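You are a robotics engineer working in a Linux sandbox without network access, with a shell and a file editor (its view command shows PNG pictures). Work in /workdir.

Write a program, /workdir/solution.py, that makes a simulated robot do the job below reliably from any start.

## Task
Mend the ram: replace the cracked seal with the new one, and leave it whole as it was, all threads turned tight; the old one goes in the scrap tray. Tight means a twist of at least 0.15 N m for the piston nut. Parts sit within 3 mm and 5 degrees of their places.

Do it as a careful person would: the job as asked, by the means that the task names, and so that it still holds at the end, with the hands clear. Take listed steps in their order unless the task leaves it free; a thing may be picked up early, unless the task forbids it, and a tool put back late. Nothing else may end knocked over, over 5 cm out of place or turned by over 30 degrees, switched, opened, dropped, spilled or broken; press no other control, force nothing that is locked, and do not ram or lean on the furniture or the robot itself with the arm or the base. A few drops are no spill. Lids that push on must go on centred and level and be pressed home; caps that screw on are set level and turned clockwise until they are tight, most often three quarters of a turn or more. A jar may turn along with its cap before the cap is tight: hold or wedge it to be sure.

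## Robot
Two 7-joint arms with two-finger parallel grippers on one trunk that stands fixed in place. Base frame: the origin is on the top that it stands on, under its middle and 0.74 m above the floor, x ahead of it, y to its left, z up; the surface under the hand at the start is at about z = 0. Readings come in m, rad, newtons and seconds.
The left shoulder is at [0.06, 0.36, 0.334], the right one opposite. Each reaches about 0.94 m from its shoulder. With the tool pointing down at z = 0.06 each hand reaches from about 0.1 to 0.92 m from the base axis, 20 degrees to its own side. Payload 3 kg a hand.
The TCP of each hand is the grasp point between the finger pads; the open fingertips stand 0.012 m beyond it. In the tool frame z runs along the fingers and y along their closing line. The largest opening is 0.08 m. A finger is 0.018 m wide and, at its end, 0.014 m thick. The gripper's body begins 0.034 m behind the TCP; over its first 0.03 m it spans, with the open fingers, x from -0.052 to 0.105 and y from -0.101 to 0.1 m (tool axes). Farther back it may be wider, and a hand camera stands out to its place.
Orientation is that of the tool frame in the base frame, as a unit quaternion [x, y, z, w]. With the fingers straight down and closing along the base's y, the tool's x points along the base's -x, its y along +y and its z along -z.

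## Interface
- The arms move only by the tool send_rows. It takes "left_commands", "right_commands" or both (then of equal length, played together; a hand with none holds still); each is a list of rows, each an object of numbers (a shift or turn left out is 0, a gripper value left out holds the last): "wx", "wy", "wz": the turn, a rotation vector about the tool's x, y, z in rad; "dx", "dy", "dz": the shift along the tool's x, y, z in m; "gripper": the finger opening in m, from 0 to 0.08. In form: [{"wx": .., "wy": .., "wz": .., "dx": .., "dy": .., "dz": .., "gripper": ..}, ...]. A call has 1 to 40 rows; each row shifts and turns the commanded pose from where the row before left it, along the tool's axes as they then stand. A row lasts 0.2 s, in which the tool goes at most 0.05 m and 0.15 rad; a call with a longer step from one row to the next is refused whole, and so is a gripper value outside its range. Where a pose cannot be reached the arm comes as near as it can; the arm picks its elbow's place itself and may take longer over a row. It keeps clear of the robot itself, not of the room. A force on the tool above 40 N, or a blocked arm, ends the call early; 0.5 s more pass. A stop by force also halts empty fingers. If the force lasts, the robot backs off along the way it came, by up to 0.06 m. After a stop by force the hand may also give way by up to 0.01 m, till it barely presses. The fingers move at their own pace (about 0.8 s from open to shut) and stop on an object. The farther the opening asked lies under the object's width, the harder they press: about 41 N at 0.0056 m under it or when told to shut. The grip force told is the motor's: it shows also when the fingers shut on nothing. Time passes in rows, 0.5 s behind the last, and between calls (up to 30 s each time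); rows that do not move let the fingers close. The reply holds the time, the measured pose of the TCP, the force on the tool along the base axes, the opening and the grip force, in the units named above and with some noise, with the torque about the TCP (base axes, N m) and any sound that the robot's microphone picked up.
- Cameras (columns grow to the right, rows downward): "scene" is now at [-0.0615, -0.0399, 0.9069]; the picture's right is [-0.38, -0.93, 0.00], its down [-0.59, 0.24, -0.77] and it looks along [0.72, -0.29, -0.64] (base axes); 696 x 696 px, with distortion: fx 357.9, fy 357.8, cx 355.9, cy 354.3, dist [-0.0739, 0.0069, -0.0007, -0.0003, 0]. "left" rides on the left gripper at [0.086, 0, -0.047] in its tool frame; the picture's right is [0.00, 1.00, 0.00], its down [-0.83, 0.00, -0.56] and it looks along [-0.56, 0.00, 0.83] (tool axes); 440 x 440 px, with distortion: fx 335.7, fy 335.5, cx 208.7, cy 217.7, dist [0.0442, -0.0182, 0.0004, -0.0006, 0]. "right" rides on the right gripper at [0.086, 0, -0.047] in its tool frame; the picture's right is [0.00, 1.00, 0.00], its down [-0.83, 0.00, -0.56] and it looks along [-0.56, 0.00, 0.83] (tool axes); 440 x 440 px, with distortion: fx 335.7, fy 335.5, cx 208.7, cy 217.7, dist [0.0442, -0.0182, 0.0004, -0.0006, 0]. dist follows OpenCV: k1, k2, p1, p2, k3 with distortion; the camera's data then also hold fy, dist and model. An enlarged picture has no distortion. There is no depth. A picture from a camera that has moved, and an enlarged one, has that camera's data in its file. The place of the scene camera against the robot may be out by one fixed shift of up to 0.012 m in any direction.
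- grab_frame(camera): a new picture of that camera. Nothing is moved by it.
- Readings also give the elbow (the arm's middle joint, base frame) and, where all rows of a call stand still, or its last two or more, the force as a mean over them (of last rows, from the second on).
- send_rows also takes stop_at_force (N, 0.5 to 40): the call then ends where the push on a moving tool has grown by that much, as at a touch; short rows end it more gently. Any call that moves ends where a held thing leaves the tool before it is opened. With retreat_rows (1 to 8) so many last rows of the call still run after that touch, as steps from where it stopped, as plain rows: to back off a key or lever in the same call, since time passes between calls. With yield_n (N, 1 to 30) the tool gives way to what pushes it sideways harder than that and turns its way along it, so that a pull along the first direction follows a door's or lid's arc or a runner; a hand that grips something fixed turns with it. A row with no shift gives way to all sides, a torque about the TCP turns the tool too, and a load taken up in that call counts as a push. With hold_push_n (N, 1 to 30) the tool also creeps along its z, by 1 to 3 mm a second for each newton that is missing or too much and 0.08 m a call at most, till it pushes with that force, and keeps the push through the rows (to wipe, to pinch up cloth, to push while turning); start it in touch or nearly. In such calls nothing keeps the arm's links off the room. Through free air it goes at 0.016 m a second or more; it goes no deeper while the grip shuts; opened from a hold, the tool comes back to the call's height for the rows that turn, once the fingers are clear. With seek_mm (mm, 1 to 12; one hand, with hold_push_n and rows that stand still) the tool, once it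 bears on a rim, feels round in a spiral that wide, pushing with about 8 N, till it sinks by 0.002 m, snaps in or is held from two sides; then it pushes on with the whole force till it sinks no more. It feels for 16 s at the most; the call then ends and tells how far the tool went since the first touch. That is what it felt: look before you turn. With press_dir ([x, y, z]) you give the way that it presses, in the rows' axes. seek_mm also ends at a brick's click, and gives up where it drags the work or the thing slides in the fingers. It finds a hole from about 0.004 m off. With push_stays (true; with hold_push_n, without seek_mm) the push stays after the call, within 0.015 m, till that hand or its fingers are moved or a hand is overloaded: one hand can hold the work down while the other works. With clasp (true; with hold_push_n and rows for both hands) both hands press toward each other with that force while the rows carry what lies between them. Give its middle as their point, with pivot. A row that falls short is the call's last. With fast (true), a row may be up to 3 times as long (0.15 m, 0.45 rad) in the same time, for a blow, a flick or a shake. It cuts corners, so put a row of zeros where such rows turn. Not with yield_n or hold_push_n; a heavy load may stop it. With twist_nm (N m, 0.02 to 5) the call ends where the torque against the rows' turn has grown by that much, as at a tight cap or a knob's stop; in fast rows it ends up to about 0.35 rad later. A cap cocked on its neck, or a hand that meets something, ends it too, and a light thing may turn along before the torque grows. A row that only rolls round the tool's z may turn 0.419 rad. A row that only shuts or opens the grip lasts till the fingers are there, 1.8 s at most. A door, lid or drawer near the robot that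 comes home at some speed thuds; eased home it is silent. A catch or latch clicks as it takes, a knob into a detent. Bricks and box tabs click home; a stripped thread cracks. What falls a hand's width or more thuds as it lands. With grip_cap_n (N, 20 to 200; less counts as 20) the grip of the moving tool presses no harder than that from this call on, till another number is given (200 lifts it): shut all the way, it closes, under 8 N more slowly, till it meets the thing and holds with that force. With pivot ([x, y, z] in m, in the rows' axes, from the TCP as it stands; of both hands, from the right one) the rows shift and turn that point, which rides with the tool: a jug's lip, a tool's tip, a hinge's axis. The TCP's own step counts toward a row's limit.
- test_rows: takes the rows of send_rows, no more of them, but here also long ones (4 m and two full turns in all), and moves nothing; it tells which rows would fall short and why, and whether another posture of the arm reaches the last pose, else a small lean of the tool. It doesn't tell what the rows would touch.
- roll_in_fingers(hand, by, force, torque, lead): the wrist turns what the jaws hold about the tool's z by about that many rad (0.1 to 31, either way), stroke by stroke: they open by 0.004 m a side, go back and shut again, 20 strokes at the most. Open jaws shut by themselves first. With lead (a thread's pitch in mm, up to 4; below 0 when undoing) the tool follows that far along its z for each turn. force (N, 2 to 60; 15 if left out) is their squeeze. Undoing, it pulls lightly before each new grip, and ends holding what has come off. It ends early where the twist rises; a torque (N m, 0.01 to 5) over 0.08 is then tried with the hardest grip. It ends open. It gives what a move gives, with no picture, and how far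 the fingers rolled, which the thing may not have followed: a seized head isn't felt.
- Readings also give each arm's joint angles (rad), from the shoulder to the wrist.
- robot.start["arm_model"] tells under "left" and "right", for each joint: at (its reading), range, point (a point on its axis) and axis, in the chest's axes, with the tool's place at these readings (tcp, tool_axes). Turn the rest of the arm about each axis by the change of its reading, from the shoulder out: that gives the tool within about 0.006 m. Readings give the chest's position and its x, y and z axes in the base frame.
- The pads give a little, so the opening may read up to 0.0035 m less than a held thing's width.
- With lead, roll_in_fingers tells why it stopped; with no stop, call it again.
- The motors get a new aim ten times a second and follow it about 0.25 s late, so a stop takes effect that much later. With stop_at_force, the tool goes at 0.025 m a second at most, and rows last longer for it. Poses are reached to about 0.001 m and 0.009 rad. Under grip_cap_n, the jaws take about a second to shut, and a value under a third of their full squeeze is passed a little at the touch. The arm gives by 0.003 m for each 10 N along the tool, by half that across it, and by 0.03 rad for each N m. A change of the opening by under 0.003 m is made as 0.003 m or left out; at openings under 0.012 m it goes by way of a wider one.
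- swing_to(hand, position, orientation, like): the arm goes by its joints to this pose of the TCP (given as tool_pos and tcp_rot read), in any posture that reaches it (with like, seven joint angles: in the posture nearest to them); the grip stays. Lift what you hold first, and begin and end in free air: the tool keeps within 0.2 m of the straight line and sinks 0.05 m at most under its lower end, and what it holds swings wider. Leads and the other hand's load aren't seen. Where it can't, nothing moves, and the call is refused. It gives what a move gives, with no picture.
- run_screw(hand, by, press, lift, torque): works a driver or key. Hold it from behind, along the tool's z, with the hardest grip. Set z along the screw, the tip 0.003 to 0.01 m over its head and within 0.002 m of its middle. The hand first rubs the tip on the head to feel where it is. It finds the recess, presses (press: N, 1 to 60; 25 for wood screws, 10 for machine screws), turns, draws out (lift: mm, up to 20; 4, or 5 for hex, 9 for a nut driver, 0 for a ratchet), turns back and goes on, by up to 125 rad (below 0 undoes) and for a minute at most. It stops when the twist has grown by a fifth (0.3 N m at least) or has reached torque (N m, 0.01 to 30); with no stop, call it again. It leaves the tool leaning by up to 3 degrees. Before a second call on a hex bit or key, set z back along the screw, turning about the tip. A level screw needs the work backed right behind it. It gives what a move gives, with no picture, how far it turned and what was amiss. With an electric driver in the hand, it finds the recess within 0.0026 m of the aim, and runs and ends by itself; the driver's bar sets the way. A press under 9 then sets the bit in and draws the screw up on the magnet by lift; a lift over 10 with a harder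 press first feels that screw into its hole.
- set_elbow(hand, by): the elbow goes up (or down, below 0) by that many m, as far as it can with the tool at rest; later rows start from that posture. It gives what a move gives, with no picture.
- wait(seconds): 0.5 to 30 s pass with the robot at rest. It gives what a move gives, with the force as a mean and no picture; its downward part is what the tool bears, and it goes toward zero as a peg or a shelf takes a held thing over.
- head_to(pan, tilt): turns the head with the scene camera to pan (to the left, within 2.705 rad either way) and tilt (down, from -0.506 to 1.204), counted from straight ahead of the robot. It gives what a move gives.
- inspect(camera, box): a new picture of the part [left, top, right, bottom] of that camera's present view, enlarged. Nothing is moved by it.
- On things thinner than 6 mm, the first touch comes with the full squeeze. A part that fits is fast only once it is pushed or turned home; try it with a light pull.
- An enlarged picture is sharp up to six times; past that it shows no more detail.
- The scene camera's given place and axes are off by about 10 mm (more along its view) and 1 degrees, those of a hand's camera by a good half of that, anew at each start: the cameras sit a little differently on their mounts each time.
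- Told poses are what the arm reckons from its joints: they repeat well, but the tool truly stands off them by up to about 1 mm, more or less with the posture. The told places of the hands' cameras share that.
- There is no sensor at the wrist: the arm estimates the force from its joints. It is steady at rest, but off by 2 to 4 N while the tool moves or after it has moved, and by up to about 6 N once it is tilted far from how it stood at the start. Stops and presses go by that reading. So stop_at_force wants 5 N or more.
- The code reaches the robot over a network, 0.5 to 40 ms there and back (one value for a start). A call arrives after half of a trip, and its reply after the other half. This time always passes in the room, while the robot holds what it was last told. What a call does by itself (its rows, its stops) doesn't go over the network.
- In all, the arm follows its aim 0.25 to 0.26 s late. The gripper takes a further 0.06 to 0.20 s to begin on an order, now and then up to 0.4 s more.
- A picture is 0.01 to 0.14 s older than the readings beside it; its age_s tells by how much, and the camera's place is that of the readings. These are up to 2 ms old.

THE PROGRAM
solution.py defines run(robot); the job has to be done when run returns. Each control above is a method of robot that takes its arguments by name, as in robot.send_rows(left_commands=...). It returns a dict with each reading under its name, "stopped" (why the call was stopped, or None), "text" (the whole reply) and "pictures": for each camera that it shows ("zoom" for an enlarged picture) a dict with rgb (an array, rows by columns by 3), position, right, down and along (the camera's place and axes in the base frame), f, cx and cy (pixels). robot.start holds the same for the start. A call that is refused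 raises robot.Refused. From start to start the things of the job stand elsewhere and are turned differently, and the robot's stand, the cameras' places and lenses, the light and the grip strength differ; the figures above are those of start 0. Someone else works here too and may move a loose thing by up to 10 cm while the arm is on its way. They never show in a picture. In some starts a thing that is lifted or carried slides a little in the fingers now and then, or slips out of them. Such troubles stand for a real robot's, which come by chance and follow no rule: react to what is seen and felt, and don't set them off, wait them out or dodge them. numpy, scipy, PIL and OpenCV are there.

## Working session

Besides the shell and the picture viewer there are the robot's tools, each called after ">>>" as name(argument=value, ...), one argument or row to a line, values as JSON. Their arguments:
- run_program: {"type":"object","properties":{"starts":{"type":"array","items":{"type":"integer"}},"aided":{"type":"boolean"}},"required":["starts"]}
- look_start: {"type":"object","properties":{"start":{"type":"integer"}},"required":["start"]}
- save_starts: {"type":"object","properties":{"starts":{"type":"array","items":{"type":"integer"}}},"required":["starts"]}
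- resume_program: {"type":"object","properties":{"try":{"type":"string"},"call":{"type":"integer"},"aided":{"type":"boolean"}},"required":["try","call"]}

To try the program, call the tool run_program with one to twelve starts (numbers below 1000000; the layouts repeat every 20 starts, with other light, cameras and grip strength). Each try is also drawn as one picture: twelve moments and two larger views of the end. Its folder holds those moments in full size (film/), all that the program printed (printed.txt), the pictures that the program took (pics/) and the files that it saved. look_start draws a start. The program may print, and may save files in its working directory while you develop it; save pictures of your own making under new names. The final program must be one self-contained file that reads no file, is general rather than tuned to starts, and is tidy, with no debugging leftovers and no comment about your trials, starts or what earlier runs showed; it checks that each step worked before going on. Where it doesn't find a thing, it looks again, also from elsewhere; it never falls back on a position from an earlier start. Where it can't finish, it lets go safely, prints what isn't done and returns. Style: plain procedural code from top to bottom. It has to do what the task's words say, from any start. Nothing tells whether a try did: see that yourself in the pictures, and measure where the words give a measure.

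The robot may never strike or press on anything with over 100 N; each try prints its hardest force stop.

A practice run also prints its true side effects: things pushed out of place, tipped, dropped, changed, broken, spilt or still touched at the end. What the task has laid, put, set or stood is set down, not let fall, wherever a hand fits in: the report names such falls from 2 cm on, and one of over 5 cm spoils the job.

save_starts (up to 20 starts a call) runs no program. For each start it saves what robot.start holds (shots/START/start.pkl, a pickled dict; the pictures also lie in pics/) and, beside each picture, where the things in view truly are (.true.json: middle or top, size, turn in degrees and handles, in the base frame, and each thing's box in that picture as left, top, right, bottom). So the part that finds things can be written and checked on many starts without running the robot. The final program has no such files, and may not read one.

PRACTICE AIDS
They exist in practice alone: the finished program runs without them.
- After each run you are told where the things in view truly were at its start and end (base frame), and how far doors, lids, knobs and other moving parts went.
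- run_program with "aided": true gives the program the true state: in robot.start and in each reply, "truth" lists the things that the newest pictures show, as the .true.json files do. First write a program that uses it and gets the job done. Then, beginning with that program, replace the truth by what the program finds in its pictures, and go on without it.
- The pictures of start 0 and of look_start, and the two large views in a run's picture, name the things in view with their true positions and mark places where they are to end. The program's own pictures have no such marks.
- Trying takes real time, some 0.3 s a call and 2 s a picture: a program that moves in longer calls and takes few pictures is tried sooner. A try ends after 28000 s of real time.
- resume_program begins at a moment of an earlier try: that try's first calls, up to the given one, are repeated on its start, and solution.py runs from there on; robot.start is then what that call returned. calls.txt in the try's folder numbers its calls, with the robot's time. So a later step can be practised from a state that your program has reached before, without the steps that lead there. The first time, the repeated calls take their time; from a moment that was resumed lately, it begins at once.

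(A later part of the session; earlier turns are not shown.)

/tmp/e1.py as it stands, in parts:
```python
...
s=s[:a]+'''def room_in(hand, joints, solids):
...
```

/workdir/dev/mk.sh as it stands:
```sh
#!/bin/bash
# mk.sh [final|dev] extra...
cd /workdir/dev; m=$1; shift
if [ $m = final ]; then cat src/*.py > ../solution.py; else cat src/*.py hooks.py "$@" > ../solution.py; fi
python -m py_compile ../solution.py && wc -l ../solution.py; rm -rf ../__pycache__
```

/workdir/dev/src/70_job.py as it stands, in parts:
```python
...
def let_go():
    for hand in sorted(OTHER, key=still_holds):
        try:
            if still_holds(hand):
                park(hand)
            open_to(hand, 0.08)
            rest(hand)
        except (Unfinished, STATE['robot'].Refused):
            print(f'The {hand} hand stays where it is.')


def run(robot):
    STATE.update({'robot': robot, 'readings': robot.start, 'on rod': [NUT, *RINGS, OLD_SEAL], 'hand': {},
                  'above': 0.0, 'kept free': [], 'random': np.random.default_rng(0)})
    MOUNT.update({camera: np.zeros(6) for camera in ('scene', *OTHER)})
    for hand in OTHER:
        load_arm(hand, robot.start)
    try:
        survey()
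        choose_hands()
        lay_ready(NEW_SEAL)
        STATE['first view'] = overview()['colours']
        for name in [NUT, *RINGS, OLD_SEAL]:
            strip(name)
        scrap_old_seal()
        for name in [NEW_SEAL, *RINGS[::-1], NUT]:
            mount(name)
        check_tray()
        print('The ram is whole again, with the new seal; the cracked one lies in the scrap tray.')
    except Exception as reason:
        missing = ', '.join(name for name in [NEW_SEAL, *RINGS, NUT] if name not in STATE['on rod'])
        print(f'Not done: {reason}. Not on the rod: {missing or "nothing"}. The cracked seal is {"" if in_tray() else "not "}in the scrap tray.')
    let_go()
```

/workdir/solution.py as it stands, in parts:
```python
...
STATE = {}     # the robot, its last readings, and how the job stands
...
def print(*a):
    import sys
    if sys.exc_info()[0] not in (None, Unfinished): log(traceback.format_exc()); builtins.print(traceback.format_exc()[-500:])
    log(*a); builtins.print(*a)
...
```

View /workdir/v/leaflet_zooms.png

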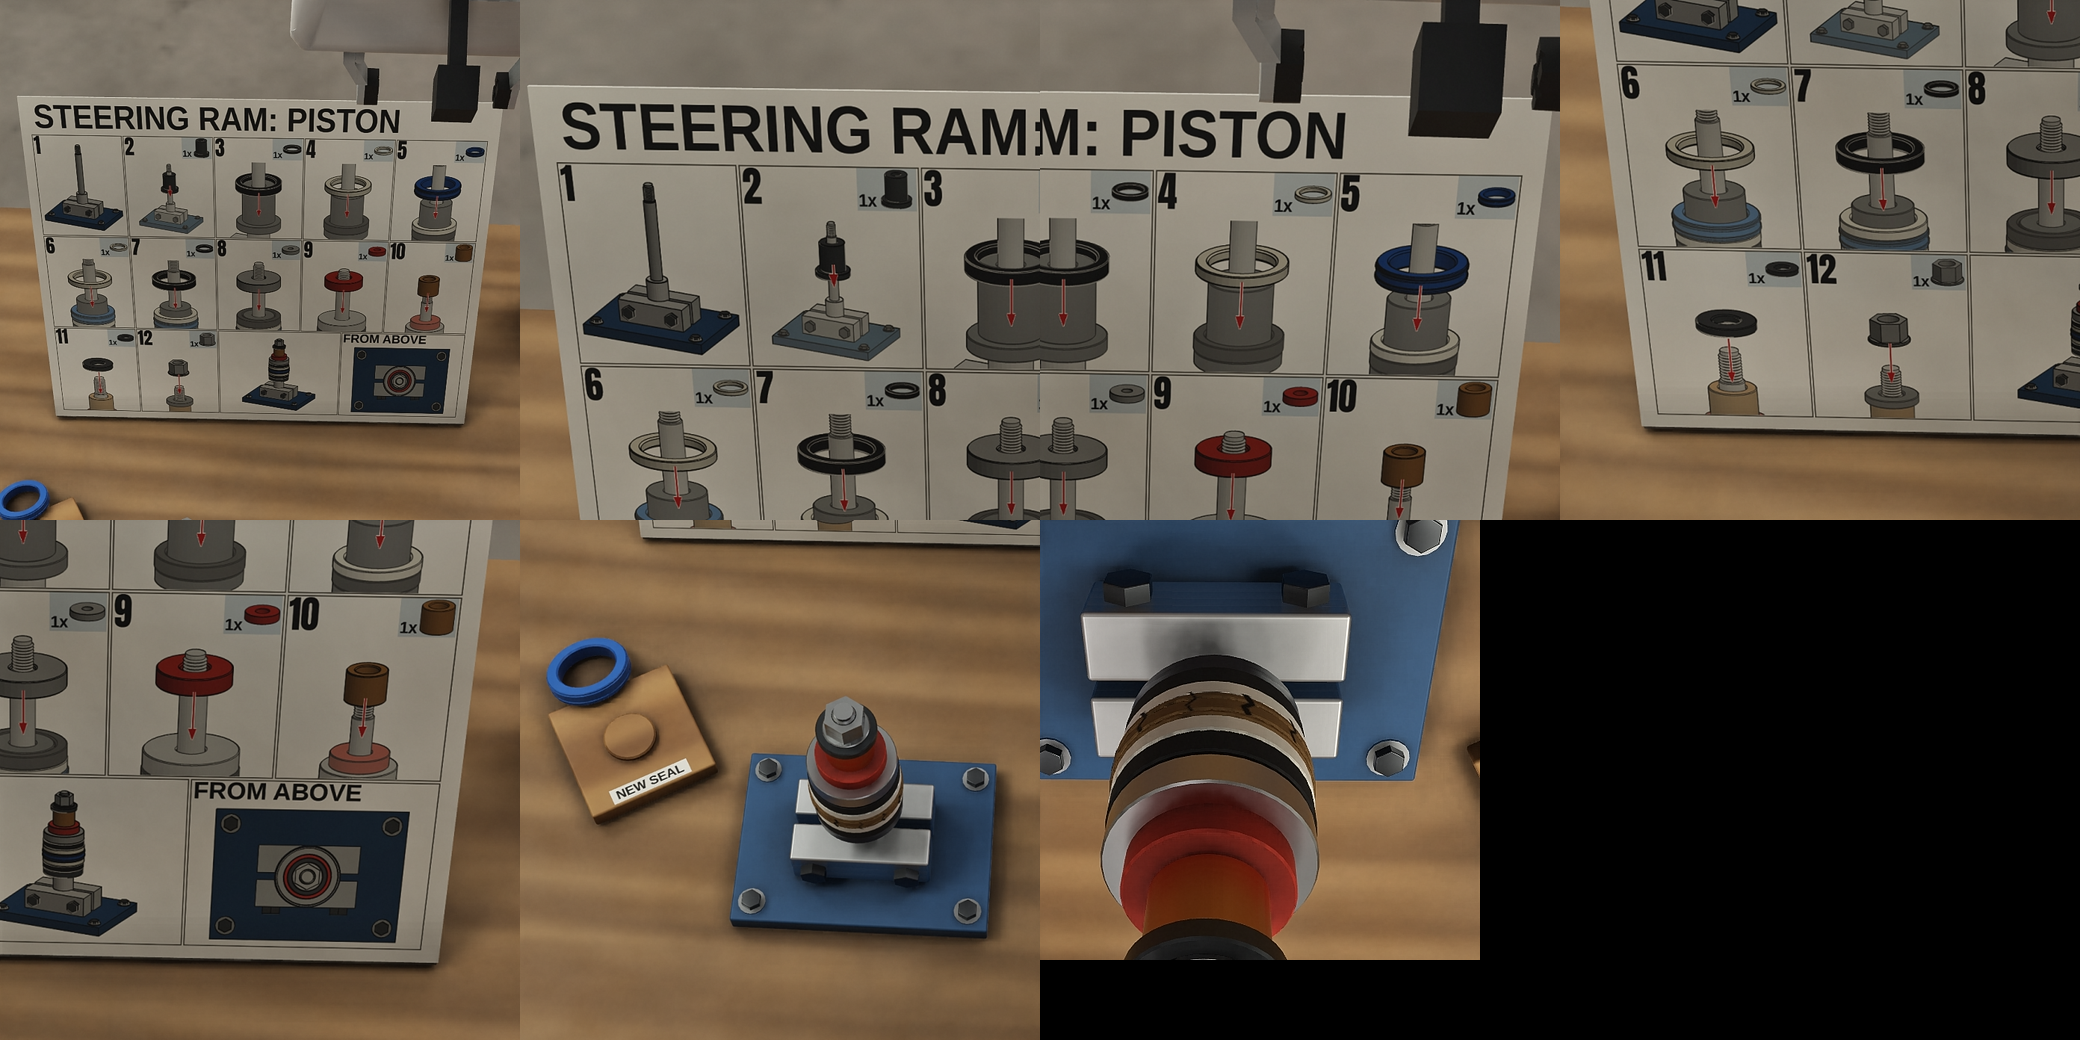

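```bash
cd /workdir && cat dev/src/40_see.py
```

```text
# ---------------------------------------------------------------- pictures

def picture(camera, box=None):
    """A new picture as log colours, with its camera and what of the hand is in the way."""
    reply = call('grab_frame', camera=camera) if box is None else call('inspect', camera=camera, box=box)
    return view_of(camera, next(iter(reply['pictures'].values())))


def view_of(camera, shot):
    colours = np.log(cv2.GaussianBlur(np.asarray(shot['rgb'], np.float32), (0, 0), 0.8) + 12)
    screens = [] if camera == 'scene' else finger_boxes(pose_of(camera), opening_of(camera) - 0.003)
    return dict(camera=camera, colours=colours, focal=np.array([shot['f'], shot.get('fy', shot['f'])]),
                centre=np.array([shot['cx'], shot['cy']]), lens=np.array(shot.get('dist', [0.0] * 5)),
                place=np.array(shot['position']), screens=screens, fields={},
                axes=turned(turn_of(np.column_stack([shot['right'], shot['down'], shot['along']]))))


def eye_of(view):
    """The camera's pose, corrected for how it sits on its mount."""
    mount = MOUNT[view['camera']]
    return view['place'] + view['axes'] @ mount[:3], view['axes'] @ turned(mount[3:])


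def project(view, points):
    place, axes = eye_of(view)
    local = (points - place) @ axes
    depth = np.maximum(local[..., 2], 0.01)
    x, y = np.clip(local[..., 0] / depth, -1.6, 1.6), np.clip(local[..., 1] / depth, -1.6, 1.6)
    k1, k2, p1, p2, _ = view['lens']
    square = x * x + y * y
    swell = 1 + square * (k1 + k2 * square)
    return np.stack([x * swell + 2 * p1 * x * y + p2 * (square + 2 * x * x),
                     y * swell + 2 * p2 * x * y + p1 * (square + 2 * y * y)], -1) * view['focal'] + view['centre']


def in_frame(view, pixels):
    return ((pixels > 3) & (pixels < len(view['colours']) - 4)).all(-1)


def sample(image, pixels):
    """Values of an image at pixels (two axes of them); zero outside."""
    return cv2.remap(image, np.ascontiguousarray(pixels, np.float32), None, cv2.INTER_LINEAR)


def pixels_per_metre(view, place):
    eye = eye_of(view)
    return view['focal'][0] / max((place - eye[0]) @ eye[1][:, 2], 0.05)


def close_up(place, radius, view):
    """An enlarged picture from the head of what lies round a place in a full one."""
    size = len(view['colours'])
    half = np.clip(radius * pixels_per_metre(view, place), size / 12, size / 2)
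    middle = np.clip(project(view, place), half, size - half)
    return picture('scene', [int(value) for value in (*(middle - half), *(middle + half))])


def in_sight(eye, points, solids):
    """Which points have nothing between them and a camera's place."""
    length = np.linalg.norm(eye - points, axis=-1)
    way, free = (eye - points) / length[:, None], np.ones(len(points), bool)
    for thing in solids:
        size = np.linalg.norm(thing['half'] + [thing['radius'], thing['radius'], 0])
        nearest = ((thing['middle'] - points) * way).sum(1)
        near = free & (np.linalg.norm(points + way * nearest[:, None] - thing['middle'], axis=1) < size)
        if near.any():
            steps = np.clip(nearest[near, None] + np.linspace(-size, size, 60), 0.001, length[near, None])
            free[near] = (distance(points[near, None] + steps[..., None] * way[near, None], thing) > -0.0004).all(1)
    return free


def tones(view, colours):
    """Redness, blueness and lightness of log colours, counted from those of the bench's wood."""
    red, green, blue = np.moveaxis(colours - WOOD[view['camera']], -1, 0)
    return red - green, blue - green, green


def has_colour(view, colour):
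    """A picture that is 1 where the view has a colour."""
    if colour not in view['fields']:
        red, blue, light = tones(view, cv2.GaussianBlur(view['colours'], (0, 0), 0.8))
        grey = (red < -0.1) & (red > -0.4) & (blue > 0.15) & (blue < 0.5)
        view['fields'][colour] = {
            'wood': (np.abs(red - 0.02) < 0.12) & (blue > -0.2) & (blue < 0.15) & (np.abs(light + 0.1) < 0.6),
            'blue': blue - red > 0.8, 'azure': (blue - red > 0.8) * np.where(blue + light > 0.5, 1, 0.4),
            'red': (red > 0.28) & (blue > 0.08),
            'orange': (red > 0.3) & (blue < 0.0),
            'brass': (red > -0.1) & (red < 0.3) & (blue < -0.08) | (red < -0.05) & (blue < 0.1) & (light > 0.15),
            'tan': (np.abs(red - 0.02) < 0.07) & (blue < -0.04) & (blue > -0.2) & (light > -0.6),
            'steel': grey, 'dark': (red < -0.1) & (blue > 0.15) & (light < -0.25), 'white': grey & (light > -0.15)}[colour].astype(np.float32)
    return view['fields'][colour]


def learn_wood(view, middle):
    spots = grid_round(middle, 0.3, 0.01)
    pixels = project(view, spots)
    colours = sample(view['colours'], pixels[None])[0][in_frame(view, pixels)]
    warmth = colours[:, 0] - colours[:, 2]
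    low, high = np.percentile(warmth, (50, 90))
    WOOD[view['camera']] = np.median(colours[(warmth >= low) & (warmth <= high)], 0)


def grid_round(middle, radius, step):
    ticks = np.arange(-round(radius / step), round(radius / step) + 1) * step
    spots = np.stack(np.broadcast_arrays(ticks[:, None], ticks[None], 0.0), -1).reshape(-1, 3)
    return middle + spots[np.linalg.norm(spots, axis=1) <= radius + 1e-9]


# ---------------------------------------------------------------- outlines, and laying them on pictures

def rim(radius, height, count, middle=(0, 0)):
    """An outline is an array of points, each with the edge's direction."""
    angles = circle_of(count)
    return np.stack([radius * heading(angles) + (*middle, height), heading(angles + np.pi / 2)], 1)


def polygon(corners, count):
    corners = np.array(corners, float)
    sides = np.roll(corners, -1, 0) - corners
    points = corners[:, None] + sides[:, None] * np.linspace(0.12, 0.88, count)[:, None]
    return np.stack([points, np.broadcast_to(unit(sides)[:, None], points.shape)], 2).reshape(-1, 2, 3)


def oblong(x, y, height, count, middle=(0, 0)):
    return polygon(np.array([(x, y, 0), (-x, y, 0), (-x, -y, 0), (x, -y, 0)]) + (*middle, height), count)


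def hexagon(height, count):
    return polygon(NUT_FLATS / np.sqrt(3) * heading(circle_of(6) + np.pi / 6) + UP * height, count)


def placed(outline, pose):
    return outline @ pose[1].T + [pose[0], (0, 0, 0)]


def outline_in(view, outline, pose):
    """An outline may be a function of where the camera stands, in the thing's own axes."""
    return outline((view['place'] - pose[0]) @ pose[1]) if callable(outline) else outline


def edge_field(view, blur):
    """How clearly, and which way, edges run at each pixel (as a doubled angle)."""
    if blur not in view['fields']:
        down, across = np.gradient(view['colours'], axis=(0, 1))
        xx, yy, xy = (across * across).sum(2), (down * down).sum(2), (across * down).sum(2)
        field = np.dstack([yy - xx, -2 * xy]) / (xx + yy + EDGE ** 2)[..., None]
        view['fields'][blur] = cv2.GaussianBlur(field, (0, 0), blur)
    return view['fields'][blur]


def edge_scores(view, outline, places, axes, slack):
    """For one turn and many places: how well an outline lies on edges, give or take some slack."""
    field = edge_field(view, round(max(0.6, 0.5 * slack * pixels_per_metre(view, places.mean(0))), 1))
    points, along = np.moveaxis(outline_in(view, outline, (places.mean(0), axes)) @ axes.T, 1, 0)
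    scores = []
    for first in range(0, len(places), 4000):
        spots = places[first:first + 4000, None] + points
        pixels = project(view, spots)
        x, y = np.moveaxis(unit(project(view, spots + 1e-3 * along) - pixels), -1, 0)
        found = sample(field, pixels)
        scores.append((found[..., 0] * (x * x - y * y) + found[..., 1] * 2 * x * y).mean(1))
    return np.concatenate(scores)


def colour_shares(view, colour, points, places):
    """For many places: the share of some points round each that show a colour; a few may be out of the frame."""
    shares = [[]]
    for first in range(0, len(places), 4000):
        pixels = project(view, places[first:first + 4000, None] + points)
        inside = in_frame(view, pixels)
        shares.append((sample(has_colour(view, colour), pixels) * inside).mean(1) / np.maximum(inside.mean(1), 0.65))
    return np.concatenate(shares)


def on_near_face(view, points, place, axes):
    """Points of a thing's top, turned with it; of its underside where that faces the camera."""
    return points * (1, 1, np.copysign(1, (view['place'] - place) @ axes[:, 2])) @ axes.T


def colour_scores(view, patches, places, axes):
    """A patch is a colour, points of a thing that show it, and the share of them that has to."""
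    return np.mean([colour_shares(view, colour, on_near_face(view, points, places[0], axes), places) for colour, points, _ in patches], 0)


def best_poses(views, outline, patches, choices, slack, count, apart):
    """The few poses, some way apart, that lay an outline and its colours best. A choice is (places, axes)."""
    ranked = []
    for places, axes in choices:
        for colour, points, share in patches:
            if len(places):
                places = places[colour_shares(views[0], colour, on_near_face(views[0], points, places[0], axes), places) > share]
        if len(places):
            scores = sum(edge_scores(view, outline, places, axes, slack) + 0.5 * colour_scores(view, patches, places, axes) for view in views)
            ranked += [(scores[k], (places[k], axes)) for k in np.argsort(-scores)[:20]]
    poses = []
    for _, pose in sorted(ranked, key=lambda entry: -entry[0]):
        if len(poses) < count and all(np.linalg.norm(pose[0] - other[0]) + 0.025 * np.linalg.norm(pose[1][:, 2] - other[1][:, 2]) > apart
                                      for other in poses):
            poses.append(pose)
    return poses


def match_edges(view, outline, reach):
    """For each point of an outline: the nearest clear edge across it, its normal and its strength."""
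    pixels = project(view, outline[:, 0])
    along = unit(project(view, outline[:, 0] + 1e-4 * outline[:, 1]) - pixels)
    normals = along[:, ::-1] * (1, -1)
    steps = np.arange(-reach - 1, reach + 1.01, 0.5)
    across = np.clip(pixels[:, None] + steps[:, None] * normals[:, None], 0, len(view['colours']) - 1)
    profile = sample(view['colours'], across)
    slope = np.linalg.norm(profile[:, 2:] - profile[:, :-2], axis=2)
    sideways = np.linalg.norm(sample(view['colours'], across + along[:, None] / 2) - sample(view['colours'], across - along[:, None] / 2), axis=2)
    peak = (slope[:, 1:-1] >= np.maximum(slope[:, :-2], slope[:, 2:])) & (slope[:, 1:-1] > 1.7 * sideways[:, 2:-2])
    index = np.argmax(peak * np.sqrt(np.minimum(slope[:, 1:-1], 6 * EDGE)) * np.exp(-(steps[2:-2] / reach) ** 2), 1)
    each = np.arange(len(index))
    before, strength, after = (slope[each, index + k] for k in range(3))
    offset = steps[index + 2] + np.clip(0.25 * (before - after) / np.minimum(before - 2 * strength + after, -1e-6), -0.5, 0.5)
    return pixels + offset[:, None] * normals, normals, strength * peak[each, index]


def fit(views, outline, body, pose, spread, slack, solids=(), frame=LEVEL):
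    """Lays an outline on the edges of some views, and tells the pose, the share of the outline in
    sight that found an edge, and the share in sight.

    body(pose) gives the solids of the thing itself; spread is how far the pose may be off (shift
    and turn, in the axes of frame); slack is how far away edges are sought at first. Of several
    views each may see the thing a little aside.
    """
    spread = np.r_[spread, np.full(3 * len(views), 0.0007 * (len(views) > 1))]
    free, change = np.flatnonzero(spread), np.zeros(len(spread))
    outlines = [outline_in(view, outline, pose) for view in views]

    def pose_with(change, k=None):
        aside = 0 if k is None else change[6 + 3 * k:9 + 3 * k]
        return pose[0] + frame @ change[:3] + aside, turned(frame @ change[3:6]) @ pose[1]

    def misses(change):
        return np.concatenate([((project(views[k], placed(outlines[k][seen], pose_with(change, k))[:, 0]) - targets) * normals).sum(1)
                               for k, seen, targets, normals, _, _ in matches])

    for share in (1, 0.7, 0.45, 0.25, 0, 0):
        matches = []
        for k, view in enumerate(views):
            edges = placed(outlines[k], pose_with(change, k))
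            seen = in_frame(view, project(view, edges[:, 0]))
            seen[seen] = in_sight(eye_of(view)[0], edges[seen, 0], [*body(pose_with(change, k)), *solids, *view['screens']])
            if seen.any():
                reach = max(2.0, round(max(share * slack, 0.0007) * pixels_per_metre(view, pose[0])))
                matches.append((k, seen, *match_edges(view, edges[seen], reach), np.full(seen.sum(), reach)))
        if not matches:
            return pose, 0.0, 0.0
        strength, reach = (np.concatenate([match[k] for match in matches]) for k in (4, 5))
        for _ in range(3):
            miss = misses(change)
            effect = np.column_stack([(misses(change + 1e-5 * np.eye(len(change))[k]) - miss) / 1e-5 for k in free])
            weight = np.minimum(strength / (2 * EDGE), 1) ** 2 / (1 + (3.5 * miss / reach) ** 2) / reach ** 2
            change[free] -= np.linalg.solve(effect.T @ (effect * weight[:, None]) + np.diag(spread[free] ** -2),
                                            effect.T @ (weight * miss) + change[free] / spread[free] ** 2)
    found = (np.abs(misses(change)) < 0.5 * reach) & (strength > 0.8 * EDGE)
    return pose_with(change), found.mean(), len(found) / sum(map(len, outlines))


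def best_of(results):
    return max(results, key=lambda result: result[0])


def match(views, looks, body, choices, slack, spread, solids, frame=LEVEL):
    """Finds a thing among some choices of pose; tells how well it matches (from 0 to 1) and its pose."""
    outline, patches = looks[:2]
    results = [(0.0, None)]
    for start in best_poses(views, outline, patches, choices, slack, 2 + 2 * len(views), 1.5 * slack):
        pose, found, seen = fit(views, outline, body, start, spread, 1.3 * slack, solids, frame)
        results.append((min(1, 3 * seen) * (found + colour_scores(views[0], patches, pose[0][None], pose[1])[0]) / 2, pose))
    return best_of(results)
```

```bash
cd /workdir && wc dev/src/50_find.py && sed -n 1,340p dev/src/50_find.py
```

```text
  426  2812 21961 dev/src/50_find.py

# ---------------------------------------------------------------- finding the ram and what stands round it

def ram_outline():
    edges = [oblong(0.075, 0.055, 0.012, 10), rim(0.0049, ROD_TOP, 16)]
    edges += [rim(0.0083, 0.0144, 12, bolt) for bolt in BOLTS]
    edges += [oblong(0.04, 0.0116, 0.038, 5, (0, side)) for side in (-0.0144, 0.0144)]
    edges += [rim(PARTS[name]['outer'], PARTS[name]['seat'] + PARTS[name]['height'], 24)
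              for name in ('thick washer', 'buffer ring', 'piston plate') if name in STATE['on rod']]
    return np.concatenate(edges)


def patch(xs, ys, z=0.0):
    return np.array([(x, y, z) for x in xs for y in ys])


def looks_of(name):
    """A thing's outline, its patches of colour (with the share that has to show), and the turn
    after which it looks the same."""
    if name == 'ram':
        return ram_outline(), [('blue', patch((-0.052, -0.025, 0, 0.025, 0.052), (-0.042, 0.042), 0.012), 0.45)], np.pi
    if name == 'tray':
        walls = np.concatenate([oblong(0.066, 0.051, height, 5)[:, 0] for height in (0.002, 0.031)])
        return oblong(0.0695, 0.0545, 0.032, 12), [('red', walls, 0.45)], np.pi
    if name == 'block':
        outline = [oblong(0.04, 0.04, 0.01, 8), rim(0.015, 0.016, 16), oblong(0.0254, 0.005, 0.01, 6, (0, -0.034))]
        return np.concatenate(outline), [('steel', patch((-0.02, -0.01, 0, 0.01, 0.02), (-0.034,), 0.01), 0.15),
                                         ('wood', patch((-0.02, 0, 0.02), (-0.06, -0.015, 0.01, 0.03), 0.01), 0.55)], 2 * np.pi
    if name == 'leaflet':
        upright = np.zeros(3), turned((np.pi / 2 - SHEET_LEAN, 0, 0))
        outline = [oblong(0.21, SHEET_HEIGHT / 2, 0, 25, (0, SHEET_HEIGHT / 2)), oblong(0.047, 0.036, 0, 5, (0.141, 0.049))]
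        across = np.linspace(-0.18, 0.18, 7)
        return placed(np.concatenate(outline), upright), [
            ('wood', patch(across, (-0.02,)), 0.45), ('steel', patch(across, (0.02, 0.1, 0.2, 0.27)) @ upright[1].T, 0.6),
            ('dark', patch((0.108, 0.14, 0.172), (0.025, 0.073)) @ upright[1].T, 0.6)], 2 * np.pi
    return oblong(0.115, 0.03, 0.05, 8), [('orange', patch(np.linspace(-0.09, 0.09, 7), (0,), 0.06), 0.25)], np.pi


def sight(view, name, pose, reach, turn):
    """Finds a thing near a pose; tells how well it matches and its pose."""
    ram = name == 'ram'
    choices = [(grid_round(pose[0] + UP * rise, reach, 0.002), turned(UP * yaw) @ pose[1])
               for rise in ((-0.01, 0, 0.01) if ram else (0,)) for yaw in np.linspace(-turn, turn, 2 * int(turn / 0.04) + 1)]
    return match([view], looks_of(name), lambda pose: solids_of(name, pose) + stack_solids(pose) * ram, choices, 0.003,
                 (0.01, 0.01, 0.01 * ram, 0.02 * ram, 0.02 * ram, 0.1), bench_solids((name, 'mast') + ('stack',) * ram))


def bench_spots(view, step):
    spots = grid_round(np.array([0.3, 0, 0]), 0.95, step)
    return spots[in_frame(view, project(view, spots)) & (np.linalg.norm(spots, axis=1) < 1.25)]


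def spot(view, name):
    """Finds a thing anywhere in reach in a picture from the head, or None."""
    outline, patches, period = looks_of(name)
    spots, choices = bench_spots(view, 0.008), []
    for colour, _, _ in patches[:2]:
        spots = spots[colour_shares(view, colour, grid_round(UP * 0.02, 0.048, 0.012), spots) > 0.005]
    if name in ('block', 'tube'):
        away = np.linalg.norm(spots - FIXED['ram'][0], axis=1)
        spots = spots[away < 0.5 if name == 'block' else away > 0.25]
    spots = spots[in_sight(eye_of(view)[0], spots + UP * 0.02, bench_solids((name, 'stack', 'mast'))) | (name == 'tube')]
    for axes in turned(UP * np.arange(0, period, 0.07)[:, None]):
        choices.append((spots[(spots - FIXED['ram'][0]) @ axes[:, 1] > 0] if name == 'leaflet' else spots, axes))
    best = 0.55, None
    for pose in best_poses([view], outline, patches, choices, 0.008, 4, 0.03):
        if name == 'tube':
            return pose
        best = best_of([best, sight(view if name == 'leaflet' else close_up(pose[0] + UP * 0.04, 0.15, view), name, pose, 0.02, 0.12)])
        if best[0] > 0.82 and name != 'leaflet':
            break
    return best[1]


def calibrate(views, ram, known):
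    """Finds how a camera sits on its mount from its views of the ram, which stands level on the bench.

    known is how far the given pose of the ram may be off. Tells the ram's pose, or None.
    """
    camera, middle = views[0]['camera'], UP * 0.1
    ram = ram[0] * (1, 1, 0), turned(UP * bearing(ram[1][:, 0]))
    sightings = [(view, *sight(view, 'ram', ram, 0.04, 0.05)) for view in views]
    spread = np.array([0.005, 0.005, 0.008, 0.008, 0.008, 0.008, known, known, 0.0004, 5 * known])
    effects, misses = [np.diag(1 / spread)], [np.r_[-MOUNT[camera], np.zeros(4)] / spread]
    for view, quality, pose in sightings:
        if quality > 0.65:
            eye, axes = eye_of(view)
            seen = pose[0] + pose[1] @ middle
            effect = np.zeros((6, 10))
            effect[:3, :3] = effect[3:, 3:6] = axes
            effect[:3, 3:6], effect[:3, 6:9], effect[5, 9] = np.cross(axes.T, seen - eye).T, -LEVEL, -1
            noise = np.array([0.0005, 0.0005, 0.0004, 0.002, 0.002, 0.001])
            effects.append(effect / noise[:, None])
            misses.append(np.r_[ram[0] + middle - seen, turn_of(ram[1] @ pose[1].T)] / noise)
    if len(effects) - 1 < min(3, len(views)):
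        return None
    change = np.linalg.lstsq(np.vstack(effects), np.concatenate(misses), rcond=None)[0]
    MOUNT[camera] = MOUNT[camera] + change[:6]
    return ram[0] + change[6:9] * (1, 1, 0), turned(UP * change[9]) @ ram[1]


# ---------------------------------------------------------------- finding the parts

def lie_of(axes):
    return 'upright' if axes[2, 2] > 0.15 else 'upside down' if axes[2, 2] < -0.4 else 'on its side'


def side_outline(name, eye):
    """What an eye sees of a part on its side. Of the nut only the upper flat and the flange's edge
    are bright; the rest mirrors the bench."""
    top, outer, bore = PARTS[name]['height'] / 2, PARTS[name]['outer'], PARTS[name]['bore']
    edges = [rim(bore, np.copysign(top, eye[2]), 16)] * bool(abs(unit(eye)[2]) > 0.3)
    if name == NUT:
        flat = polygon([(-NUT_FLATS / 2, y, z) for y, z in ((0.0056, top), (-0.0056, top), (-0.0056, -0.005), (0.0056, -0.005))], 7)
        return np.concatenate(edges + [flat[:14], flat[21:], rim(outer, -top, 72)[29:44], rim(outer, 0.0016 - top, 72)[31:42]])
    edges += [rim(outer, height, 36)[np.arange(-6, 7)] for height in (top, -top)]
    edges += [[((0, side, height), UP) for side in (outer, -outer) for height in np.linspace(-0.7, 0.7, int(1000 * top)) * top]]
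    return placed(np.concatenate(edges), (np.zeros(3), turned(UP * bearing(eye))))


def part_looks(name, lie='upright'):
    part = PARTS[name]
    top, outer, bore = part['height'] / 2, part['outer'], part['bore']
    if lie == 'on its side':
        arc = -width_of(name) / 2 * heading(np.linspace(-1, 1, 5) * (0.3 if name == NUT else 1))
        return lambda eye: side_outline(name, eye), [(part['colour'], np.concatenate([arc + UP * z * top for z in (-0.5, 0, 0.5)]), 0.3)]
    if name != NUT:
        edges = [rim(radius, height, count) for radius, count in ((outer, 40), (bore, 24)) for height in (top - 0.0005, 0.0005 - top)]
    elif lie == 'upright':
        edges = [hexagon(top, 5), rim(bore, top, 16), rim(outer, 0.0012 - top, 24), rim(bore, -top, 16)]
    else:
        edges = [hexagon(top, 2), rim(outer, 0.0002 - top, 32), rim(bore, -top, 16)]
    return np.concatenate(edges), [(part['colour'], rim((width_of(name) / 2 + bore) / 2, top, 16)[:, 0], 0.3)]


def match_part(views, name, choices, slack, spread, solids):
    """Finds a part among some choices of pose. That a flat ring stands on its edge takes more to believe."""
    results = []
    for lie in sorted({lie_of(axes) for _, axes in choices}):
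        rolls = lie == 'on its side'
        yaws = circle_of(24)[:4 if name == NUT and not rolls else 1]
        alike = [(places, axes @ turned(UP * yaw)) for places, axes in choices if lie_of(axes) == lie for yaw in yaws]
        free = (*spread[:2], min(spread[2], 0.002), 0.02, 0.02, 0.2) if rolls else (*spread, 0.2 * (name == NUT))
        quality, pose = match(views, part_looks(name, lie), lambda pose: part_solids(name, pose), alike, slack, free, solids)
        results.append((quality - 0.12 * (rolls and PARTS[name]['height'] < PARTS[name]['outer']), pose))
    return best_of(results)


def depth_of(name, axes):
    """How far a part reaches below its middle."""
    half, outer, sine = PARTS[name]['height'] / 2, PARTS[name]['outer'], np.sin(tilt_of(axes))
    return max(outer * sine + half * axes[2, 2], width_of(name) / 2 * sine - half * axes[2, 2])


def leanings(tilts, count):
    return [facing(heading(azimuth) * np.sin(tilt) + UP * np.cos(tilt)) for tilt in np.radians(tilts) for azimuth in circle_of(count)]


def find_flat(views, name, middle, reach, face=LEVEL):
    """Finds a part that lies level at a known height."""
    choices = [(grid_round(middle, reach, 0.001), face)]
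    return match_part(views, name, choices, 0.0015, (0.003, 0.003, 0.0003, 0, 0), bench_solids((name, 'mast')))


def lies_of(name, raised):
    """How a part may lie, on the bench or on top of something: pairs of its middle's height and its axes."""
    flat, leaning = [LEVEL], leanings((12, 23, 35, 55), 12) + leanings((75,), 24) * (PARTS[name]['height'] < PARTS[name]['outer'])
    if name == NUT:
        flat, leaning = flat + [FLIP], leanings((15, 32, 148, 165), 8)
    rolling = [turned(UP * azimuth) @ turned((0, np.radians(103 if name == NUT else 90), 0)) for azimuth in circle_of(36)]
    lies = [*itertools.product((0.018, 0.031, 0.038) if raised else (0, 0.005, 0.011), flat), *itertools.product((0.011 * raised,), leaning + rolling)]
    return [(round(floor + depth_of(name, axes), 4), axes) for floor, axes in lies]


def find_lying(views, name, middle, reach):
    """Finds a part round a place, however it lies."""
    step, half = max(0.0015, 1.2 / pixels_per_metre(views[0], middle), reach / 70), PARTS[name]['height'] / 2
    spots, solids = grid_round(middle * (1, 1, 0), reach, step), bench_solids((name, 'mast'))
    spots = spots[colour_shares(views[0], PARTS[name]['colour'], grid_round(UP * 2 * half, PARTS[name]['outer'] + 0.01, 0.004), spots) > 0.02]
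    spots = spots[room_for(spots[:, None], 0.0, feet()) > -0.003]
    core = -ROOMY if goes_on_hub(name) else half - 0.006
    best = 0.0, None
    for raised in (False, True)[:2 if reach < 0.1 else 1]:
        if best[0] < 0.88:
            lies = lies_of(name, raised)
            free = {height: spots[room_for(spots[:, None] + UP * height, core, solids) > 0] for height in dict(lies)}
            quality, pose = match_part(views, name, [(free[height] + UP * height, axes) for height, axes in lies],
                                       1.5 * step, (0.005, 0.005, 0.004, 0.2, 0.2), solids)
            best = best_of([best, (quality - 0.04 * raised, pose)])
    quality, pose = best
    if pose is not None:
        eye = eye_of(views[0])[0]
        place = eye + (pose[0] - eye) * (half - eye[2]) / (pose[0][2] - eye[2])
        level = best_of([find_flat(views, name, place, 0.006, face) for face in (LEVEL, FLIP)[:2 if name == NUT else 1]])
        if level[0] > quality - 0.06:
            return level
    return quality, pose


def find_held(view, name, expected):
    """Finds a part between the fingers: where it was gripped, else slid along them, else turned about their closing line."""
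    frame, results = pose_of(view['camera'])[1], []
    for reach, angles, doubt in ((0.002, (0,), 0.0), (0.009, (0,), 0.07), (0.009, (-0.5, -0.37, -0.24, -0.12, 0.12, 0.24, 0.37, 0.5), 0.14)):
        places = expected[0] + grid_round(np.zeros(3), reach, 0.001)[:, (0, 2, 1)] @ frame.T
        choices = [(places, turned(frame[:, 1] * angle) @ expected[1]) for angle in angles]
        quality, pose = match([view], part_looks(name), lambda pose: part_solids(name, pose), choices, 0.001,
                              (0.0015, 0.001, 0.0015, 0.005, 0.06 if any(angles) else 0.01, 0), stack_solids(FIXED['ram']), frame)
        results.append((quality - doubt, pose))
    return best_of(results)


def find_nut(view, ram):
    """The nut's pose on its thread, or None."""
    seat = seated(NUT, ram)[0]
    places = np.concatenate([grid_round(seat + UP * rise, 0.002, 0.001) for rise in np.arange(0, 0.017, 0.002)])
    quality, pose = match_part([view], NUT, [(places, LEVEL)], 0.0015, (0.001, 0.001, 0.002, 0.03, 0.03),
                               [round_solid(ram, 0.03, ROD_TOP, 0.006, 0)])
    return pose if quality > 0.8 else None


def find_rod(view, screens=()):
    """The ram's pose as one near view from a hand has it."""
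    ram = ARMS[view['camera']]['ram']
    pose, found, _ = fit([view], ram_outline(), lambda pose: solids_of('ram', pose) + stack_solids(pose), ram,
                         (0.0015, 0.0015, 0, 0, 0, 0.005), 0.003, screens)
    return pose if found > 0.5 and np.linalg.norm(pose[0] - ram[0]) < 0.004 else ram


def find_hub(view, name, screens):
    """The same from the hub of the piston body, down to the seat of a ring."""
    ram = find_rod(view, screens)
    outline = np.concatenate([rim(HUB_RADIUS, HUB_TOP, 32), rim(PARTS[name]['bore'], PARTS[name]['seat'], 32)])
    pose, found, seen = fit([view], outline, stack_solids, ram, (0.001, 0.001, 0, 0, 0, 0), 0.002, screens)
    return pose if found > 0.6 and seen > 0.15 else ram


def viewpoints(hand, place, distances, leans, outline=None):
    """Poses from which the hand's camera looks at a place, as (cost, pose, joints), easiest first."""
    azimuths = circle_of(24)
    axes = np.concatenate([pointing(azimuths, lean) for lean in np.radians(leans) for _ in distances])
    away = np.tile(np.repeat(distances, len(azimuths)), len(leans))[:, None]
    eyes = place - away * (axes @ (-0.6, 0, 0.8))
    places, solids = eyes - axes @ (0.086, 0, -0.047), bench_solids()
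    joints, cost = postures(hand, places, axes, 0.08, solids)
    if outline is not None:
        for k in np.flatnonzero(np.isfinite(cost)):
            cost[k] += 8 * (1 - in_sight(eyes[k], outline, solids).mean())
    return [(cost[k], (places[k], axes[k]), joints[k]) for k in np.argsort(cost) if np.isfinite(cost[k])]


def look_round(hand, choices, count, unlike):
    """Pictures from some of the viewpoints; unlike(pose, pose) tells how much a second one adds."""
    rest(OTHER[hand])
    views, taken, choices = [], [], list(choices)
    for _ in range(count + 4):
        if len(views) == count or not choices:
            break
        worth = [min([unlike(pose, other) for other in taken], default=0.0) - cost
                 - 0.1 * np.abs(joints - joints_of(hand)).max() for cost, pose, joints in choices]
        _, pose, joints = choices.pop(int(np.argmax(worth)))
        if travel(hand, pose, joints):
            call('wait', seconds=0.5)
            views.append(picture(hand))
            taken.append(pose)
    return views


# ---------------------------------------------------------------- looking over the bench

def overview(pan=-0.3):
    for hand in OTHER:
        rest(hand)
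    call('head_to', pan=pan, tilt=1.05)
    return picture('scene')


def find_ram():
    for pan in (-0.3, 0.2, -0.8):
        view = overview(pan)
        learn_wood(view, np.array([0.35, -0.1, 0]))
        ram = spot(view, 'ram')
        ram = ram and calibrate([close_up(ram[0], 0.3, view)], ram, 0.03)
        if ram:
            return ram
    raise Unfinished('the ram is not to be seen')


def map_bench():
    """Finds what stands round the ram, and where the bench is bare."""
    for pan in (-0.3, 0.2, -0.8):
        view = overview(pan)
        if pan == -0.3:
            spots = bench_spots(view, 0.025)
            STATE['bare'] = spots[colour_shares(view, 'wood', grid_round(np.zeros(3), 0.04, 0.008), spots) > 0.9]
        for name in ('leaflet', 'tray', 'block', 'tube'):
            pose = spot(view, name) if pan == -0.3 or name not in FIXED else None
            if pose is not None:
                FIXED[name] = pose
        if all(name in FIXED for name in ('leaflet', 'tray')):
            return


def calibrate_hand(hand):
    ram = FIXED['ram']
    choices = viewpoints(hand, ram[0] + UP * 0.08, (0.25,), (48, 10))
    views = []
    for count in (4, 3):
        views += look_round(hand, choices[len(views):], count, lambda one, other: 1.5 * np.linalg.norm(turn_of(one[1].T @ other[1])))
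        if views:
            learn_wood(views[0], ram[0])
            ARMS[hand]['ram'] = calibrate(views, ram, 0.03)
        if ARMS[hand]['ram']:
            return
    raise Unfinished(f"the {hand} hand's camera does not find the ram")


def survey():
    FIXED['ram'] = find_ram()
    map_bench()
    for hand in OTHER:
        calibrate_hand(hand)
        FIXED['ram'] = ARMS[hand]['ram']
    calibrate([close_up(FIXED['ram'][0], 0.3, overview())], FIXED['ram'], 0.0003)
    map_bench()
    search(NEW_SEAL, FIXED['ram'][0])


def views_of(place, distances, count):
    """Pictures of a place from different sides, by the hand that gets there best."""
    outline = place + 0.025 * heading(circle_of(12)) + UP * 0.005
    choices = {hand: viewpoints(hand, place, distances, (48, 30, 10), outline) for hand in OTHER}
    for hand in sorted(OTHER, key=lambda hand: choices[hand][0][0] if choices[hand] else np.inf):
        views = look_round(hand, choices[hand], count, lambda one, other: 4 * min(0.7, np.linalg.norm((one[1] - other[1]) @ (-0.6, 0, 0.8))))
        if len(views) == count:
            break
    return views


def resting_arms():
    return feet() + [round_solid((ball, LEVEL), -radius, radius, radius, 0)
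```

```bash
cd /workdir && sed -n 341,800p dev/src/50_find.py
```

```text
                     for hand in OTHER for ball, radius in zip(balls_at(hand, REST)[0], BALL_RADIUS)]


def look_closely(name, place):
    """Finds a part at about a place, from two sides; tells how well it matches and its pose."""
    views = views_of(place, (0.18, 0.26), 2)
    return find_lying(views, name, place, 0.05) if views else (0.0, None)


def find_askew(name):
    """The pose of a wide ring that hangs askew on the hub, or None."""
    views = views_of(FIXED['ram'][0] + UP * HUB_TOP, (0.18, 0.26), 2)
    if not views:
        return None
    ram = ARMS[views[0]['camera']]['ram']
    choices = [(seated(name, ram)[0] + UP * np.arange(0, 0.026, 0.002)[:, None], LEVEL)]
    for axes in leanings((12, 22, 30, 38), 16):
        low_side = ram[0] + 0.006 * heading(bearing(axes[:, 2]))
        choices.append((np.concatenate([grid_round(low_side + UP * height, 0.0045, 0.0015) for height in (0.104, 0.106, 0.108)]), axes))
    quality, pose = match_part(views, name, choices, 0.002, (0.002, 0.002, 0.0015, 0.08, 0.08), stack_solids(ram))
    return pose if quality > 0.58 and (off_rod(pose[0]) > 0.003 or tilt_of(pose[1]) > 0.15) else None


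def off_rod(place):
    return np.linalg.norm((place - FIXED['ram'][0])[:2])


def nearest_first(spots, place):
    return spots[np.argsort(np.linalg.norm(spots - place, axis=1))]


def on_bench(spots):
    return spots[np.linalg.norm(spots[:, None] - STATE['bare'], axis=2).min(1) < 0.15]


def changes(view, near):
    """Places where the head's view of the bench has changed since the work began and no known part lies;
    the nearest first, but those behind the rod last."""
    change = np.linalg.norm(cv2.GaussianBlur(view['colours'] - STATE.setdefault('first view', view['colours']), (0, 0), 1.5), axis=2)
    spots, eye = bench_spots(view, 0.011) + UP * 0.007, eye_of(view)[0]
    strength = sample(change, project(view, spots)[None])[0]
    spots = on_bench(spots[np.argsort(-strength)[:(strength > 0.12).sum()]])
    spots = spots[in_sight(eye, spots, resting_arms())]
    for name, pose in LYING.items():
        spots = spots[np.linalg.norm(spots - pose[0], axis=1) > PARTS[name]['outer'] + 0.022]
    places, column = [], round_solid(FIXED['ram'], 0.07, ROD_TOP + 0.015, 0.04, 0)
    for free in (True, False):
        group, found = spots[in_sight(eye, spots, [column]) == free], []
        while len(group) and len(found) < 6:
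            apart = np.linalg.norm(group - group[0], axis=1)
            found.append(group[apart < 0.05].mean(0))
            group = group[apart > 0.06]
        places += sorted(found, key=lambda place: np.linalg.norm(place - near))
    return places


def sightings(name, near):
    """Places where a part may lie, from a place outward: as the head sees the bright new seal, then as the hands see things."""
    if name == NEW_SEAL:
        view, found = overview(), []
        for tile in nearest_first(on_bench(grid_round(near, 0.8, 0.26)), near):
            if not any(quality > 0.88 for quality, _ in found):
                found.append(find_lying([close_up(tile, 0.22, view)], name, tile, 0.2))
        yield from [pose[0] for quality, pose in sorted(found, key=lambda sighting: -sighting[0])[:3] if quality > 0.55]
    yield near
    for tile in nearest_first(on_bench(grid_round(near, 1.1, 0.22)), near):
        views = views_of(tile, (0.35,), 1) if tile[0] > -0.05 else []
        quality, pose = find_lying(views, name, tile, 0.2) if views else (0.0, None)
        if quality > 0.65:
            yield pose[0]


def search(name, near):
    """Looks for a part all over the bench and notes how it lies; a lesser match will do where something has turned up."""
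    LYING.pop(name, None)
    near = near * (1, 1, 0)
    for places, enough in ((changes(overview(), near), 0.65), (sightings(name, near), 0.72)):
        best = 0.0, None
        for place in places:
            best = best_of([best, look_closely(name, place)])
            if best[0] > 0.77:
                break
        if best[0] > enough:
            LYING[name] = best[1]
            return
    raise Unfinished(f'the {name} is not to be found')
```

```bash
cd /workdir && rm -rf dev/src_034 && cp -r dev/src dev/src_034 && python - <<'E'
p='dev/src/70_job.py'; s=open(p).read()
old="""        except (Unfinished, STATE['robot'].Refused):
            print(f'The {hand} hand stays where it is.')"""
new="""        except Exception as reason:
            print(f'The {hand} hand stays where it is: {reason}.')"""
assert s.count(old)==1
open(p,'w').write(s.replace(old,new))
E
dev/mk.sh final && grep -nE 'open\(|pickle|truth|DEV|log\(|print\(|import |TODO|start [0-9]|trial|debug' solution.py; python -m pyflakes solution.py 2>&1 | head; python - <<'E'
import ast,re
src=open('/workdir/solution.py').read(); t=ast.parse(src)
names=[n.name for n in t.body if isinstance(n,(ast.FunctionDef,ast.ClassDef))]
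for n in t.body:
    if isinstance(n,ast.Assign):
        for x in ast.walk(n.targets[0]):
            if isinstance(x,ast.Name): names.append(x.id)
print('unused:',[n for n in names if len(re.findall(r'\b'+n+r'\b',src))<2])
print('dups:',[n for n in set(names) if names.count(n)>1])
print('max line',max(map(len,src.split('\n'))), 'lines >140:', sum(len(l)>140 for l in src.split('\n')))
L=src.split('\n')
for i,l in enumerate(L):
    if l.startswith('# -----') and not (L[i-1]=='' and L[i-2]==''): print('spacing',i+1,l[-30:])
E
```

```text
2134 ../solution.py
7:import itertools
9:import cv2
10:import numpy as np
11:from scipy.sparse.csgraph import dijkstra
12:from scipy.spatial.transform import Rotation
653:    colours = np.log(cv2.GaussianBlur(np.asarray(shot['rgb'], np.float32), (0, 0), 0.8) + 12)
2110:            print(f'The {hand} hand stays where it is: {reason}.')
2130:        print('The ram is whole again, with the new seal; the cracked one lies in the scrap tray.')
2133:        print(f'Not done: {reason}. Not on the rod: {missing or "nothing"}. The cracked seal is {"" if in_tray() else "not "}in the scrap tray.')
python3.13: No module named pyflakes
unused: []
dups: []
max line 164 lines >140: 14
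spacing 250 --------------------- the arms
spacing 644 --------------------- pictures
spacing 919 e ram and what stands round it
```

```bash
cd /workdir && for f in 20_arm 40_see 50_find; do sed -i '1i\\' dev/src/$f.py; done; dev/mk.sh final && python - <<'E'
L=open('/workdir/solution.py').read().split('\n')
for i,l in enumerate(L):
    if l.startswith('# -----') and not (L[i-1]=='' and L[i-2]=='' and L[i-3]!=''): print('spacing',i+1,l[-30:])
for i,l in enumerate(L):
    if len(l)>135: print(i+1,len(l),l)
E
```

```text
2137 ../solution.py
516 139     for long_way, height in itertools.product((False, True), [0.0, floor] + [z for z in (0.08, 0.13, 0.21, 0.26, 0.33, 0.4) if z > floor]):
735 142             'steel': grey, 'dark': (red < -0.1) & (blue > 0.15) & (light < -0.25), 'white': grey & (light > -0.15)}[colour].astype(np.float32)
827 138     return np.mean([colour_shares(view, colour, on_near_face(view, points, places[0], axes), places) for colour, points, _ in patches], 0)
838 142             scores = sum(edge_scores(view, outline, places, axes, slack) + 0.5 * colour_scores(view, patches, places, axes) for view in views)
842 137         if len(poses) < count and all(np.linalg.norm(pose[0] - other[0]) + 0.025 * np.linalg.norm(pose[1][:, 2] - other[1][:, 2]) > apart
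857 146     sideways = np.linalg.norm(sample(view['colours'], across + along[:, None] / 2) - sample(view['colours'], across - along[:, None] / 2), axis=2)
1046 137         return lambda eye: side_outline(name, eye), [(part['colour'], np.concatenate([arc + UP * z * top for z in (-0.5, 0, 0.5)]), 0.3)]
1091 151     lies = [*itertools.product((0.018, 0.031, 0.038) if raised else (0, 0.005, 0.011), flat), *itertools.product((0.011 * raised,), leaning + rolling)]
1099 142     spots = spots[colour_shares(views[0], PARTS[name]['colour'], grid_round(UP * 2 * half, PARTS[name]['outer'] + 0.01, 0.004), spots) > 0.02]
1123 141     for reach, angles, doubt in ((0.002, (0,), 0.0), (0.009, (0,), 0.07), (0.009, (-0.5, -0.37, -0.24, -0.12, 0.12, 0.24, 0.37, 0.5), 0.14)):
1253 141         views = look_round(hand, choices[hand], count, lambda one, other: 4 * min(0.7, np.linalg.norm((one[1] - other[1]) @ (-0.6, 0, 0.8))))
1279 136         choices.append((np.concatenate([grid_round(low_side + UP * height, 0.0045, 0.0015) for height in (0.104, 0.106, 0.108)]), axes))
1557 141         ways += [dict(way, about=width) for way in approaches(hand, places, axes, way_out(name), width + play, bench_solids((name,)), extra)]
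1576 147         ways = easiest_first(ways + approaches(hand, *laying(hand, batch, sides), UP * 0.05, gape_for(name), solids, np.repeat(extra, len(sides))))
1641 142         way = first_reached(easiest_first(way for hand in OTHER for way in approaches(hand, places, axes, way_out(name), 0.0, solids, extra)))
1743 138     """Shuts the fingers round the end of the rod, where the nut may hang cocked, and lifts it if it comes; tells whether it was there."""
1849 136                 hands = hand_room(place + np.linspace(0, 1, 4)[:, None] * pull['away'], np.tile(axes, (4, 1, 1)), pull['opening'], body)
1852 164                     cost += tightness(min(arm_room(pull['hand'], np.array([pull['there'], pull['before']]), (), holding[key]).min() for key in ('there', 'before')))
1940 149     return OLD_SEAL in LYING and 'tray' in FIXED and (np.abs((LYING[OLD_SEAL][0] - FIXED['tray'][0]) @ FIXED['tray'][1]) < (0.05, 0.035, 0.02)).all()
1947 159         way = first_reached(approaches(hand, *laying(hand, spots, sides), UP * 0.09, width_of(OLD_SEAL) + 0.008, bench_solids(), np.repeat(extra, len(sides))))
2136 145         print(f'Not done: {reason}. Not on the rod: {missing or "nothing"}. The cracked seal is {"" if in_tray() else "not "}in the scrap tray.')
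```

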